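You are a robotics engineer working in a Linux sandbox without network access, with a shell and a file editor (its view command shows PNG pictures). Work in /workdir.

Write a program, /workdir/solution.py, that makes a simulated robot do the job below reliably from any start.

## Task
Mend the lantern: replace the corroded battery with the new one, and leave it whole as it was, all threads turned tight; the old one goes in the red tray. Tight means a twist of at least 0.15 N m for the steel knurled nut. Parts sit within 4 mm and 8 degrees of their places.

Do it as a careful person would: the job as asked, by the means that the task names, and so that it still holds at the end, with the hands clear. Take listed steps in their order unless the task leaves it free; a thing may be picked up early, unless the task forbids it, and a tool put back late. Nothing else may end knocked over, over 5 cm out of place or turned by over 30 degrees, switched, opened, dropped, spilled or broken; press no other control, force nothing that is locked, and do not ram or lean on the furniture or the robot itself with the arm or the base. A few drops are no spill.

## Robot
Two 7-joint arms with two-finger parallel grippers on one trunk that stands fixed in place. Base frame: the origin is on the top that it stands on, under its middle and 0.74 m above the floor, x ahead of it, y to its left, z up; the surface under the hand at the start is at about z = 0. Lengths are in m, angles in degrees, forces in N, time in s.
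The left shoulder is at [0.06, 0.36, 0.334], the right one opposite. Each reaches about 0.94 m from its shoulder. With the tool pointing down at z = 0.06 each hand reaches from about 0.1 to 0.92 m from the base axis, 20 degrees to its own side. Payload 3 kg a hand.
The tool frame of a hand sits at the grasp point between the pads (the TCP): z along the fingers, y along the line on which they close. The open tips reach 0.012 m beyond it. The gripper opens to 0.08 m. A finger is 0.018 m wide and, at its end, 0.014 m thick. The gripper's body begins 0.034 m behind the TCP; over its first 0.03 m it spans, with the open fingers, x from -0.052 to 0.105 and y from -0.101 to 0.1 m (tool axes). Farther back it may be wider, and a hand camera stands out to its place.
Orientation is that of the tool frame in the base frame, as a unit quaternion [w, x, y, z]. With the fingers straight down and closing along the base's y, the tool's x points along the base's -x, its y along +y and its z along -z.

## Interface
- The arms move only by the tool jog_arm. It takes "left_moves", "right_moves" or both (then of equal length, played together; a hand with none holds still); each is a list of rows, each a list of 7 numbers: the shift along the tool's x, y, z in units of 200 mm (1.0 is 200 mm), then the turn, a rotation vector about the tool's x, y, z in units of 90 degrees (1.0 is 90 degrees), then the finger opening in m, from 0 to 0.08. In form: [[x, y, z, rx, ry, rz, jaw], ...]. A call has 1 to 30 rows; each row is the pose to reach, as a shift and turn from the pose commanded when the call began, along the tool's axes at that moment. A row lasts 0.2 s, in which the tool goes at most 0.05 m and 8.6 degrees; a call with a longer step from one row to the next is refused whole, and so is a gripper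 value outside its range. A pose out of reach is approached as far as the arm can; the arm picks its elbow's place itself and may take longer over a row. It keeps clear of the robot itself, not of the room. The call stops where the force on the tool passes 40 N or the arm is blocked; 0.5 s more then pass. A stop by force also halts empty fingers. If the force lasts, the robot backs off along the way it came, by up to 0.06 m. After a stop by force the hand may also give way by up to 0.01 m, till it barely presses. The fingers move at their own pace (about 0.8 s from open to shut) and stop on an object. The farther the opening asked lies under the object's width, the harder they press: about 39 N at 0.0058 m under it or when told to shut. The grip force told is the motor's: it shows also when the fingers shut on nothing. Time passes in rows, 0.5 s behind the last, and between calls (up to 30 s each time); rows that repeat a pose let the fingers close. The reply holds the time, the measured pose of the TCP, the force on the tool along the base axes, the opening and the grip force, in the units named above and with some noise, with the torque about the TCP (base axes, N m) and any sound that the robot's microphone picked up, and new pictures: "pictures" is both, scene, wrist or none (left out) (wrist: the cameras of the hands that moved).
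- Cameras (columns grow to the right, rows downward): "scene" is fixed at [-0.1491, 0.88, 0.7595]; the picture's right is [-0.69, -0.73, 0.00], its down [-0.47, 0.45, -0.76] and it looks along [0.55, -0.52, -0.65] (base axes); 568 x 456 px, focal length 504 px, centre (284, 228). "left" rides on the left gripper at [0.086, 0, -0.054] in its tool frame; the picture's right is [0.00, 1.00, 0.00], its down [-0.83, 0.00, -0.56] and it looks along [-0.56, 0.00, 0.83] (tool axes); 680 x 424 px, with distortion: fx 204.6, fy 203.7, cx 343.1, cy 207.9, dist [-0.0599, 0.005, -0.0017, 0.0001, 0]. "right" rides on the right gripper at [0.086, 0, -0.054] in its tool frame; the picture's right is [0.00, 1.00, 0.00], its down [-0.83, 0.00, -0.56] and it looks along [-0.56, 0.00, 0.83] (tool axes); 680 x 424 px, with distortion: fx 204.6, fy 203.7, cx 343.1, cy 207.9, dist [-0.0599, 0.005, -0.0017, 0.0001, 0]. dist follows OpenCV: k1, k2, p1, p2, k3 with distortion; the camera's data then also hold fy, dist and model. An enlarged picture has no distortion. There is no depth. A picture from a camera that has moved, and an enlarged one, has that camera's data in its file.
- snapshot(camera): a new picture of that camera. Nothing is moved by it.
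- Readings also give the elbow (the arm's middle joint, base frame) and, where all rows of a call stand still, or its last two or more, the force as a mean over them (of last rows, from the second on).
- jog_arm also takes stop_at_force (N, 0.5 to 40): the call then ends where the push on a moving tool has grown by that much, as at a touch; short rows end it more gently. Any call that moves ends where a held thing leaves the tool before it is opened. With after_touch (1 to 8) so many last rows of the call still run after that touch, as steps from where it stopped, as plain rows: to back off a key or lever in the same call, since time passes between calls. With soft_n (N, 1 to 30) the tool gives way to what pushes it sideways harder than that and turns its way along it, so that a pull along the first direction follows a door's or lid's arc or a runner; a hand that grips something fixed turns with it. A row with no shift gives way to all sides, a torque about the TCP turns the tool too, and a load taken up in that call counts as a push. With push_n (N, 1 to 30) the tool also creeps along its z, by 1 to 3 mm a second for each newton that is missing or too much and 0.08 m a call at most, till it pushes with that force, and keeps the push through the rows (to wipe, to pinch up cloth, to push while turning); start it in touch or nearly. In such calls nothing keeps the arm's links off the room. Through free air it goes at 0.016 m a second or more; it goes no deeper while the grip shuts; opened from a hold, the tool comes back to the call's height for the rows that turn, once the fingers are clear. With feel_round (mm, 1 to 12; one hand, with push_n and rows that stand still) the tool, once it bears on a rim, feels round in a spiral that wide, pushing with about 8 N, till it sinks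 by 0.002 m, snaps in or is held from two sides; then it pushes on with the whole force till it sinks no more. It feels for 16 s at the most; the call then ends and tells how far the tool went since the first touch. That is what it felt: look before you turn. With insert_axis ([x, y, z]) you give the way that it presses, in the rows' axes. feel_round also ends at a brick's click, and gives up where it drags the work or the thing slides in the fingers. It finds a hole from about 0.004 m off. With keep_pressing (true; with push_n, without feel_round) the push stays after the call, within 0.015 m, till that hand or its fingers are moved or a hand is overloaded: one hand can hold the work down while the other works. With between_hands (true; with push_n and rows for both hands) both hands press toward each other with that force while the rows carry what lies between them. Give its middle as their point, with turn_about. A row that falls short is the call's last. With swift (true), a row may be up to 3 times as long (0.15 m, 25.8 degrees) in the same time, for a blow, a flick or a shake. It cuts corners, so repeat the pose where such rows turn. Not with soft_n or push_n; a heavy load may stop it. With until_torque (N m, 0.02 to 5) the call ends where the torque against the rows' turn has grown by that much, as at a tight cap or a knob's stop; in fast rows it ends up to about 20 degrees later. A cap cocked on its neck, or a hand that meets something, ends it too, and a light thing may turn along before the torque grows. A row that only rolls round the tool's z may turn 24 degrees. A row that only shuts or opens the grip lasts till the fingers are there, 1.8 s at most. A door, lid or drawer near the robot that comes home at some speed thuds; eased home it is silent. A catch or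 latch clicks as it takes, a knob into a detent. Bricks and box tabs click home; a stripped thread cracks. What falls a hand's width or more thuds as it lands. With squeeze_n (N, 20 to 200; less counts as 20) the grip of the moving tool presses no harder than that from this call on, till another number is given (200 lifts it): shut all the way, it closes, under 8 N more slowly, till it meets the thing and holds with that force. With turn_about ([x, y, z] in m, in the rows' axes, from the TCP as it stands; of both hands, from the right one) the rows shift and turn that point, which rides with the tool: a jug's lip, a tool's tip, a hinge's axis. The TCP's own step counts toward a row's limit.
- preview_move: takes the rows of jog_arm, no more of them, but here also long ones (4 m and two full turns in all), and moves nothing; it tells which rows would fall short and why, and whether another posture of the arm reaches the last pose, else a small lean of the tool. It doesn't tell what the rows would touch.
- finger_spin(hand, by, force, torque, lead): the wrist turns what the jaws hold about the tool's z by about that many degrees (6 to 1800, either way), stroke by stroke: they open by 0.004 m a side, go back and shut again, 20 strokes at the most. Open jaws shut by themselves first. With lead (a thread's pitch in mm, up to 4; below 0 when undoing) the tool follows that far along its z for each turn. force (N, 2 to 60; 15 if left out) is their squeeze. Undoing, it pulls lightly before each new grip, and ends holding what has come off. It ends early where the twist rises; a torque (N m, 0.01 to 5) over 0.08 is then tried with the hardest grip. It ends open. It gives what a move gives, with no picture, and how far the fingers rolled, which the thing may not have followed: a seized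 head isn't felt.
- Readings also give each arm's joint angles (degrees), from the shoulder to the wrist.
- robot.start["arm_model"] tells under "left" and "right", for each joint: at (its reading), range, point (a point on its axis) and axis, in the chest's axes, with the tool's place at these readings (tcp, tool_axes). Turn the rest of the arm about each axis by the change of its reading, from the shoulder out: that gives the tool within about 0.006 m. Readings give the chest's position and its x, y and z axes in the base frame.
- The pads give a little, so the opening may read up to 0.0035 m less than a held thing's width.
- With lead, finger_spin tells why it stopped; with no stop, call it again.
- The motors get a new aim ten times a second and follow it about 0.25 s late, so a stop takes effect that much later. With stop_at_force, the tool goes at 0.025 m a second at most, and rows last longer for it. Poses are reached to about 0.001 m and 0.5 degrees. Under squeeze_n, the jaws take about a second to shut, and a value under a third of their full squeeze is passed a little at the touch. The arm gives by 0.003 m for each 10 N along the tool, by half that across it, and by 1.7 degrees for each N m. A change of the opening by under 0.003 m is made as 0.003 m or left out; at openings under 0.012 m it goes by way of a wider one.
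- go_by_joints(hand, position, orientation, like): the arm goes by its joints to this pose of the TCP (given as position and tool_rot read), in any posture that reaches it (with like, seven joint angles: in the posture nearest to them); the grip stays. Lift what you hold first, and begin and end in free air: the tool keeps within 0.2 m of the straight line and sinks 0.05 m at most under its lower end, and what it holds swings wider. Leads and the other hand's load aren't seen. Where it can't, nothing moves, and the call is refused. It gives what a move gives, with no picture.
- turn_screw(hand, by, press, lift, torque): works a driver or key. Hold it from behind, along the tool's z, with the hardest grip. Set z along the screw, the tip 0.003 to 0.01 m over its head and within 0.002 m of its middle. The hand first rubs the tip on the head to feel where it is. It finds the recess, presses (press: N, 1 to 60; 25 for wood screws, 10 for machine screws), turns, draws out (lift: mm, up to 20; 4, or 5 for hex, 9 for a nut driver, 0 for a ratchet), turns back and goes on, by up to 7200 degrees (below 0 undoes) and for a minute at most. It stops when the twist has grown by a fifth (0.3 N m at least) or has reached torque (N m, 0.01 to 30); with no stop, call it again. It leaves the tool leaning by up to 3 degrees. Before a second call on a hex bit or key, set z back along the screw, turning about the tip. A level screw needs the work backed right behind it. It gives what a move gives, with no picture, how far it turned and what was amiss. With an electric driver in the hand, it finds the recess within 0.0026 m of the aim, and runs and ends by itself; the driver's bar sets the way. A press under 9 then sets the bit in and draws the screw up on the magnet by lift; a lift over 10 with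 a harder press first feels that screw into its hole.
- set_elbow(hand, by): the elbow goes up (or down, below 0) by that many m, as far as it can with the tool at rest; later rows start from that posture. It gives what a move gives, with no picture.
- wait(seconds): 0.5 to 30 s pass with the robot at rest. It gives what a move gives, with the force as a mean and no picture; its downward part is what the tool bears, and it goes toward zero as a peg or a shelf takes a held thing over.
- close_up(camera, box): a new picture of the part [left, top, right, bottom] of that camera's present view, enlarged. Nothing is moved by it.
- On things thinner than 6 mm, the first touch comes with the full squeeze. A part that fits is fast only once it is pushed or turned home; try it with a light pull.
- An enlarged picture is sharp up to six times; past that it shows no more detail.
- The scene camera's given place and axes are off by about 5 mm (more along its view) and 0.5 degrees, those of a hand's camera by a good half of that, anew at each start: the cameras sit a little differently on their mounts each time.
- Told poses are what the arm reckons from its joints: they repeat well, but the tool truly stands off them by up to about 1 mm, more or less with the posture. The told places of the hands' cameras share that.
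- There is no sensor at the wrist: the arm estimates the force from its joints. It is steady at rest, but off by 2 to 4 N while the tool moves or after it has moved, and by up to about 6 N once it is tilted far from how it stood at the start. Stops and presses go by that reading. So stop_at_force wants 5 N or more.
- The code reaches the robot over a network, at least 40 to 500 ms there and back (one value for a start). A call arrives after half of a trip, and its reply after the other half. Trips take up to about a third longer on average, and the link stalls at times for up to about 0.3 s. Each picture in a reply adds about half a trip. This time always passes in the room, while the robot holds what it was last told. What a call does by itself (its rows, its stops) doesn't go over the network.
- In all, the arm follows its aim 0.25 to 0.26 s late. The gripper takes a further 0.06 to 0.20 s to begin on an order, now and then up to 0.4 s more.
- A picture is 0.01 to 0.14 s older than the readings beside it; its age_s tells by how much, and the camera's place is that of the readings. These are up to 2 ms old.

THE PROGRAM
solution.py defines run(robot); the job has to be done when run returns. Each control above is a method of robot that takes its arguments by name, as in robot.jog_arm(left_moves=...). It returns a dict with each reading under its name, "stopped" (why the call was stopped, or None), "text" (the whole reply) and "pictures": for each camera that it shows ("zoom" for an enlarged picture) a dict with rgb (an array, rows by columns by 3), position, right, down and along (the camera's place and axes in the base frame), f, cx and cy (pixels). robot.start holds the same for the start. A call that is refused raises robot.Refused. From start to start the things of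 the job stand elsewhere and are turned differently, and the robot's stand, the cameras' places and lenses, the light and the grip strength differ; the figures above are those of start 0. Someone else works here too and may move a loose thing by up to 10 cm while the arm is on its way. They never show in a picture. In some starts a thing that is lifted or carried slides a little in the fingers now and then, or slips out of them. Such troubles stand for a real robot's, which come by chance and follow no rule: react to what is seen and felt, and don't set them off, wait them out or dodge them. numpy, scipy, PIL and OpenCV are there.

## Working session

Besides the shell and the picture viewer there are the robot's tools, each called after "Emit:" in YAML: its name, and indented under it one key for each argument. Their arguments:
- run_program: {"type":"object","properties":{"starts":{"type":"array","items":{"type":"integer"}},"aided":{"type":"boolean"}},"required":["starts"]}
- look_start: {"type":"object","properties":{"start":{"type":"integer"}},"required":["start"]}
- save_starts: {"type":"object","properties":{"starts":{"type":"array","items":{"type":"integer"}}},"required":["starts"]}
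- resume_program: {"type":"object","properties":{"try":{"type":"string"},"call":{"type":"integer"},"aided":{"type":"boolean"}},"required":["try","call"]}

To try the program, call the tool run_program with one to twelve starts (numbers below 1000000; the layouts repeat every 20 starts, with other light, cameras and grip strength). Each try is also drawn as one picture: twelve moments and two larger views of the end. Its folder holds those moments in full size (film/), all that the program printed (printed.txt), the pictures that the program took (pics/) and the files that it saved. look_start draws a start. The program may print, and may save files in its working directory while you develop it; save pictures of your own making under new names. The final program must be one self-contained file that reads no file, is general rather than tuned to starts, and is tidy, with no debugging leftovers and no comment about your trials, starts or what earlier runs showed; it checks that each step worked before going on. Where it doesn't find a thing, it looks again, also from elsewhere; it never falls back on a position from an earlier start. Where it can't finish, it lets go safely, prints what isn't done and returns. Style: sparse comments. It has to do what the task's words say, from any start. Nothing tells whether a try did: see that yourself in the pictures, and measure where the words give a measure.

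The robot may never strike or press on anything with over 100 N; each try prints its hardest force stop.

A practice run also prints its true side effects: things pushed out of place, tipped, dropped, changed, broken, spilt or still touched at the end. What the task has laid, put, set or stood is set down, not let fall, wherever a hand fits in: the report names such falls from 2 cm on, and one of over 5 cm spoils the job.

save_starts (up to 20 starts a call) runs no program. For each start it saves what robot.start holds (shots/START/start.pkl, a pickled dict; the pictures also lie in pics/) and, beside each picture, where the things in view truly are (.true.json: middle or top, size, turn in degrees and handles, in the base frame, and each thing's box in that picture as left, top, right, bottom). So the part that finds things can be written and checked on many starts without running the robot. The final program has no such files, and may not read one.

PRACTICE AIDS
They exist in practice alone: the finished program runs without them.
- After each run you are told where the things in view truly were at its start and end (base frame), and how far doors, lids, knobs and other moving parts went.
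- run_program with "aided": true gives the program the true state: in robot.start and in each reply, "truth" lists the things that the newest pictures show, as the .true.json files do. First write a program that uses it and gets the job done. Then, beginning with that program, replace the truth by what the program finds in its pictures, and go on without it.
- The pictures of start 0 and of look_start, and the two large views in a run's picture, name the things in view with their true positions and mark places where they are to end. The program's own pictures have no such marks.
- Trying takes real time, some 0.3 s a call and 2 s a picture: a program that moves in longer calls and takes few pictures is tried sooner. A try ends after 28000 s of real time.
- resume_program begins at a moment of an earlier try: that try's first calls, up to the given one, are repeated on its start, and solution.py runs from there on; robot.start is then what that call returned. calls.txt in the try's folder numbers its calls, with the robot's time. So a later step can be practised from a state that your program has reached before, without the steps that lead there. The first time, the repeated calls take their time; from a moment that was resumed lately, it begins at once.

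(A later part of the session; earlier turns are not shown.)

```bash
cd /workdir && ls && diff -r src src_v12; cat build.sh; cat x14.py; cat tn.sh
```

```text
B10.pkl
B13.pkl
M14.pkl
M15.pkl
M16.pkl
M17.pkl
R5.pkl
R5b.pkl
R7.pkl
S.pkl
S317.pkl
S5.pkl
W5.pkl
__pycache__
a.out
b.out
ba.out
ba.py
ba_src
build.sh
dev.py
e1.py
e10.py
e2.py
e3.py
e4.py
e5.py
e6.py
e7.py
e8.py
e9.py
ed.py
geo.py
ik.py
kin.py
lost.py
mc.py
mc10.py
mc11.py
mc12.py
mc13.py
mc14.py
mc15.py
mc16.py
mc2.py
mc3.py
mc4.py
mc5.py
mc6.py
mc7.py
mc8.py
mc9.py
mk13.py
mk14.py
mont.py
new.pkl
new2.pkl
pics
pv.py
reach.py
runs
shots
solution.py
solution_v12.py
src
src_v0
src_v1
src_v10
src_v11
src_v12
src_v2
src_v3
src_v4
src_v5
src_v6
src_v7
src_v8
src_v9
start0
story.sh
t1.py
t10.py
t11.py
t12.py
t13.py
t14.py
t15.py
t16.py
t17.py
t18.py
t19.py
t2.py
t20.py
t21.py
t22.py
t23.py
t24.py
t25.py
t26.py
t27.py
t28.py
t29.py
t3.out
t3.py
t30.py
t31.py
t32.py
t33.py
t34.py
t35.py
t36.py
t37.py
t38.py
t39.py
t4.py
t40.py
t41.py
t42.py
t43.py
t44.py
t45.py
t46.py
t47.py
t48.py
t49.py
t5.py
t50.py
t51.py
t52.py
t53.py
t54.py
t55.py
t6.py
t7.py
t8.py
t9.py
tab.py
tb.sh
tn.sh
tq.py
tq2.py
tq3.py
tum.py
tv.sh
v
diff -r src/job.py src_v12/job.py
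269,272c269,273
<     def draw_out(self, part, tug, shift):
<         self.arm.jaw, self.goal = tug.opening, tug
<         self.travel(tug.backed(HOVER))
<         if self.arm.go(tug.backed(0 if tug.opening else 0.008), step=0.004, stop_at_force=7):
---
>     def draw_out(self, part, tool, shift):
>         self.arm.jaw, self.goal = 0.0, tool
>         self.travel(tool.backed(HOVER))
>         self.arm.go(tool.backed(0.008), step=0.004, stop_at_force=7)
>         if abs(self.lower(tool)) > 0.007:
274,278c275,276
<         self.arm.grip(0.0)
<         if not tug.opening:
<             self.lower(tug)
<             self.arm.go(self.arm.aim.raised(-0.003), pressing=True)
<         self.arm.go(shift @ self.arm.aim, step=0.006, pressing=True)
---
>         pressed = self.arm.aim.raised(-0.003)
>         self.arm.go(pressed, shift @ pressed, step=0.006, pressing=True)
280d277
<         self.arm.grip(tug.opening)
diff -r src/parts.py src_v12/parts.py
167,179d166
<     def tugs(self):
<         """Tool poses that move it along the bench: a low part has the shut tips pressed on its top, a tall one is pinched there."""
<         corners = self.pose.place(self.shape.corners)
<         top = corners[corners[:, 2] > corners[:, 2].max() - 0.002]
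<         turns = [down(*angles) for angles in product(range(0, 360, 15), range(-40, 41, 10))]
<         if top[0, 2] > 0.06:
<             tools = every([top.mean(0) - UP * depth for depth in (0.004, 0.01)], turns)
<             deep, wide = between_fingers(self.shape, self.pose.inverse() @ tools)
<             return Grip(tools.p, tools.R, wide, 20 * (wide - deep))[(deep < 0.027) & (wide < 0.065)]
<         spots = np.unique((0.44 * (top + top[:, None]) + 0.12 * top.mean(0)).reshape(-1, 3).round(3), axis=0)
<         tools = every(spots[::len(spots) // 12 + 1], turns).backed(0.012)
<         return Grip(tools.p, tools.R, 0.0, lean_of(tools.R) + 10 * np.linalg.norm(tools.p - self.middle, axis=1), 0.0)
< 
diff -r src/plan.py src_v12/plan.py
186,188c186,189
<         """Only for a part that is hemmed in: a tug and a shift that draw it to where the fingers get round it."""
<         gap = self.room(part)
<         if any(self.effort(gap, pose @ grip, grip.opening) < 6 for _, pose, grip, _ in self.in_reach(part)):
---
>         """Only for a part that is hemmed in: the tool's pose with its tips on it, and a shift that draws it out."""
>         gap, corners = self.room(part), part.pose.place(part.shape.corners)
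>         top = corners[corners[:, 2] > corners[:, 2].max() - 0.002]
>         if top[0, 2] > 0.06 or any(self.effort(gap, pose @ grip, grip.opening) < 6 for _, pose, grip, _ in self.in_reach(part)):
190,191c191,195
<         tugs = part.tugs()
<         tugs = tugs[self.effort(gap, tugs, tugs.opening) + strain(tugs.raised(0.004), tugs.opening) < np.inf]
---
>         spots = np.unique((0.44 * (top + top[:, None]) + 0.12 * top.mean(0)).reshape(-1, 3).round(3), axis=0)
>         turns = [down(*angles) for angles in product(range(0, 360, 15), range(-40, 41, 10))]
>         tools = every(spots[::len(spots) // 12 + 1], turns).backed(0.012)
>         costs = self.effort(gap, tools, 0.0) + strain(tools.raised(0.004), 0.0) + 10 * np.linalg.norm(tools.p - part.middle, axis=1)
>         tools, costs = tools[costs < np.inf], costs[costs < np.inf]
195,196c199,200
<             way = [Pose(step) for step in np.linspace(0, shift.p, 6)]
<             if min(gap((step @ part.pose).place(part.shape.cloud)) for step in way[1:]) < 0:
---
>             way = [Pose(step) for step in np.linspace(0, shift.p, 6)[1:]]
>             if min(gap((step @ part.pose).place(part.shape.cloud)) for step in way) < 0:
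198c202
<             return *best_of(tugs.cost + np.max([self.effort(gap, step @ tugs, tugs.opening) for step in way], 0), tugs), shift
---
>             return *best_of(costs + np.max([self.effort(gap, step @ tools, 0.0) for step in way], 0), tools), shift
Only in src: x14.py
Only in src: x15.py
#!/bin/sh
cd /workdir/src && cat motion.py camera.py shape.py parts.py bench.py plan.py look.py job.py "$@" > ../solution.py && cd .. && python3 -m py_compile solution.py && wc -l solution.py
#!/bin/sh
# tn.sh run_start from to [width]
grep -v "T \(leaflet\|red bolt\|long\|blue\)" /workdir/runs/$1/trace.txt | awk -v a="$2" -v b="$3" '$1 ~ /^#[0-9]+$/ {n=substr($1,2)+0} n>=a && n<=b' | sed "s/stopped in row \([0-9]*\) (left hand): //; s/{'stop_at_force': \([0-9]*\)}/sf\1/; s/ tz [-0-9.]*//; s/the force on the tool changed/touch/" | cut -c1-${4:-170}cat: x14.py: No such file or directory
```

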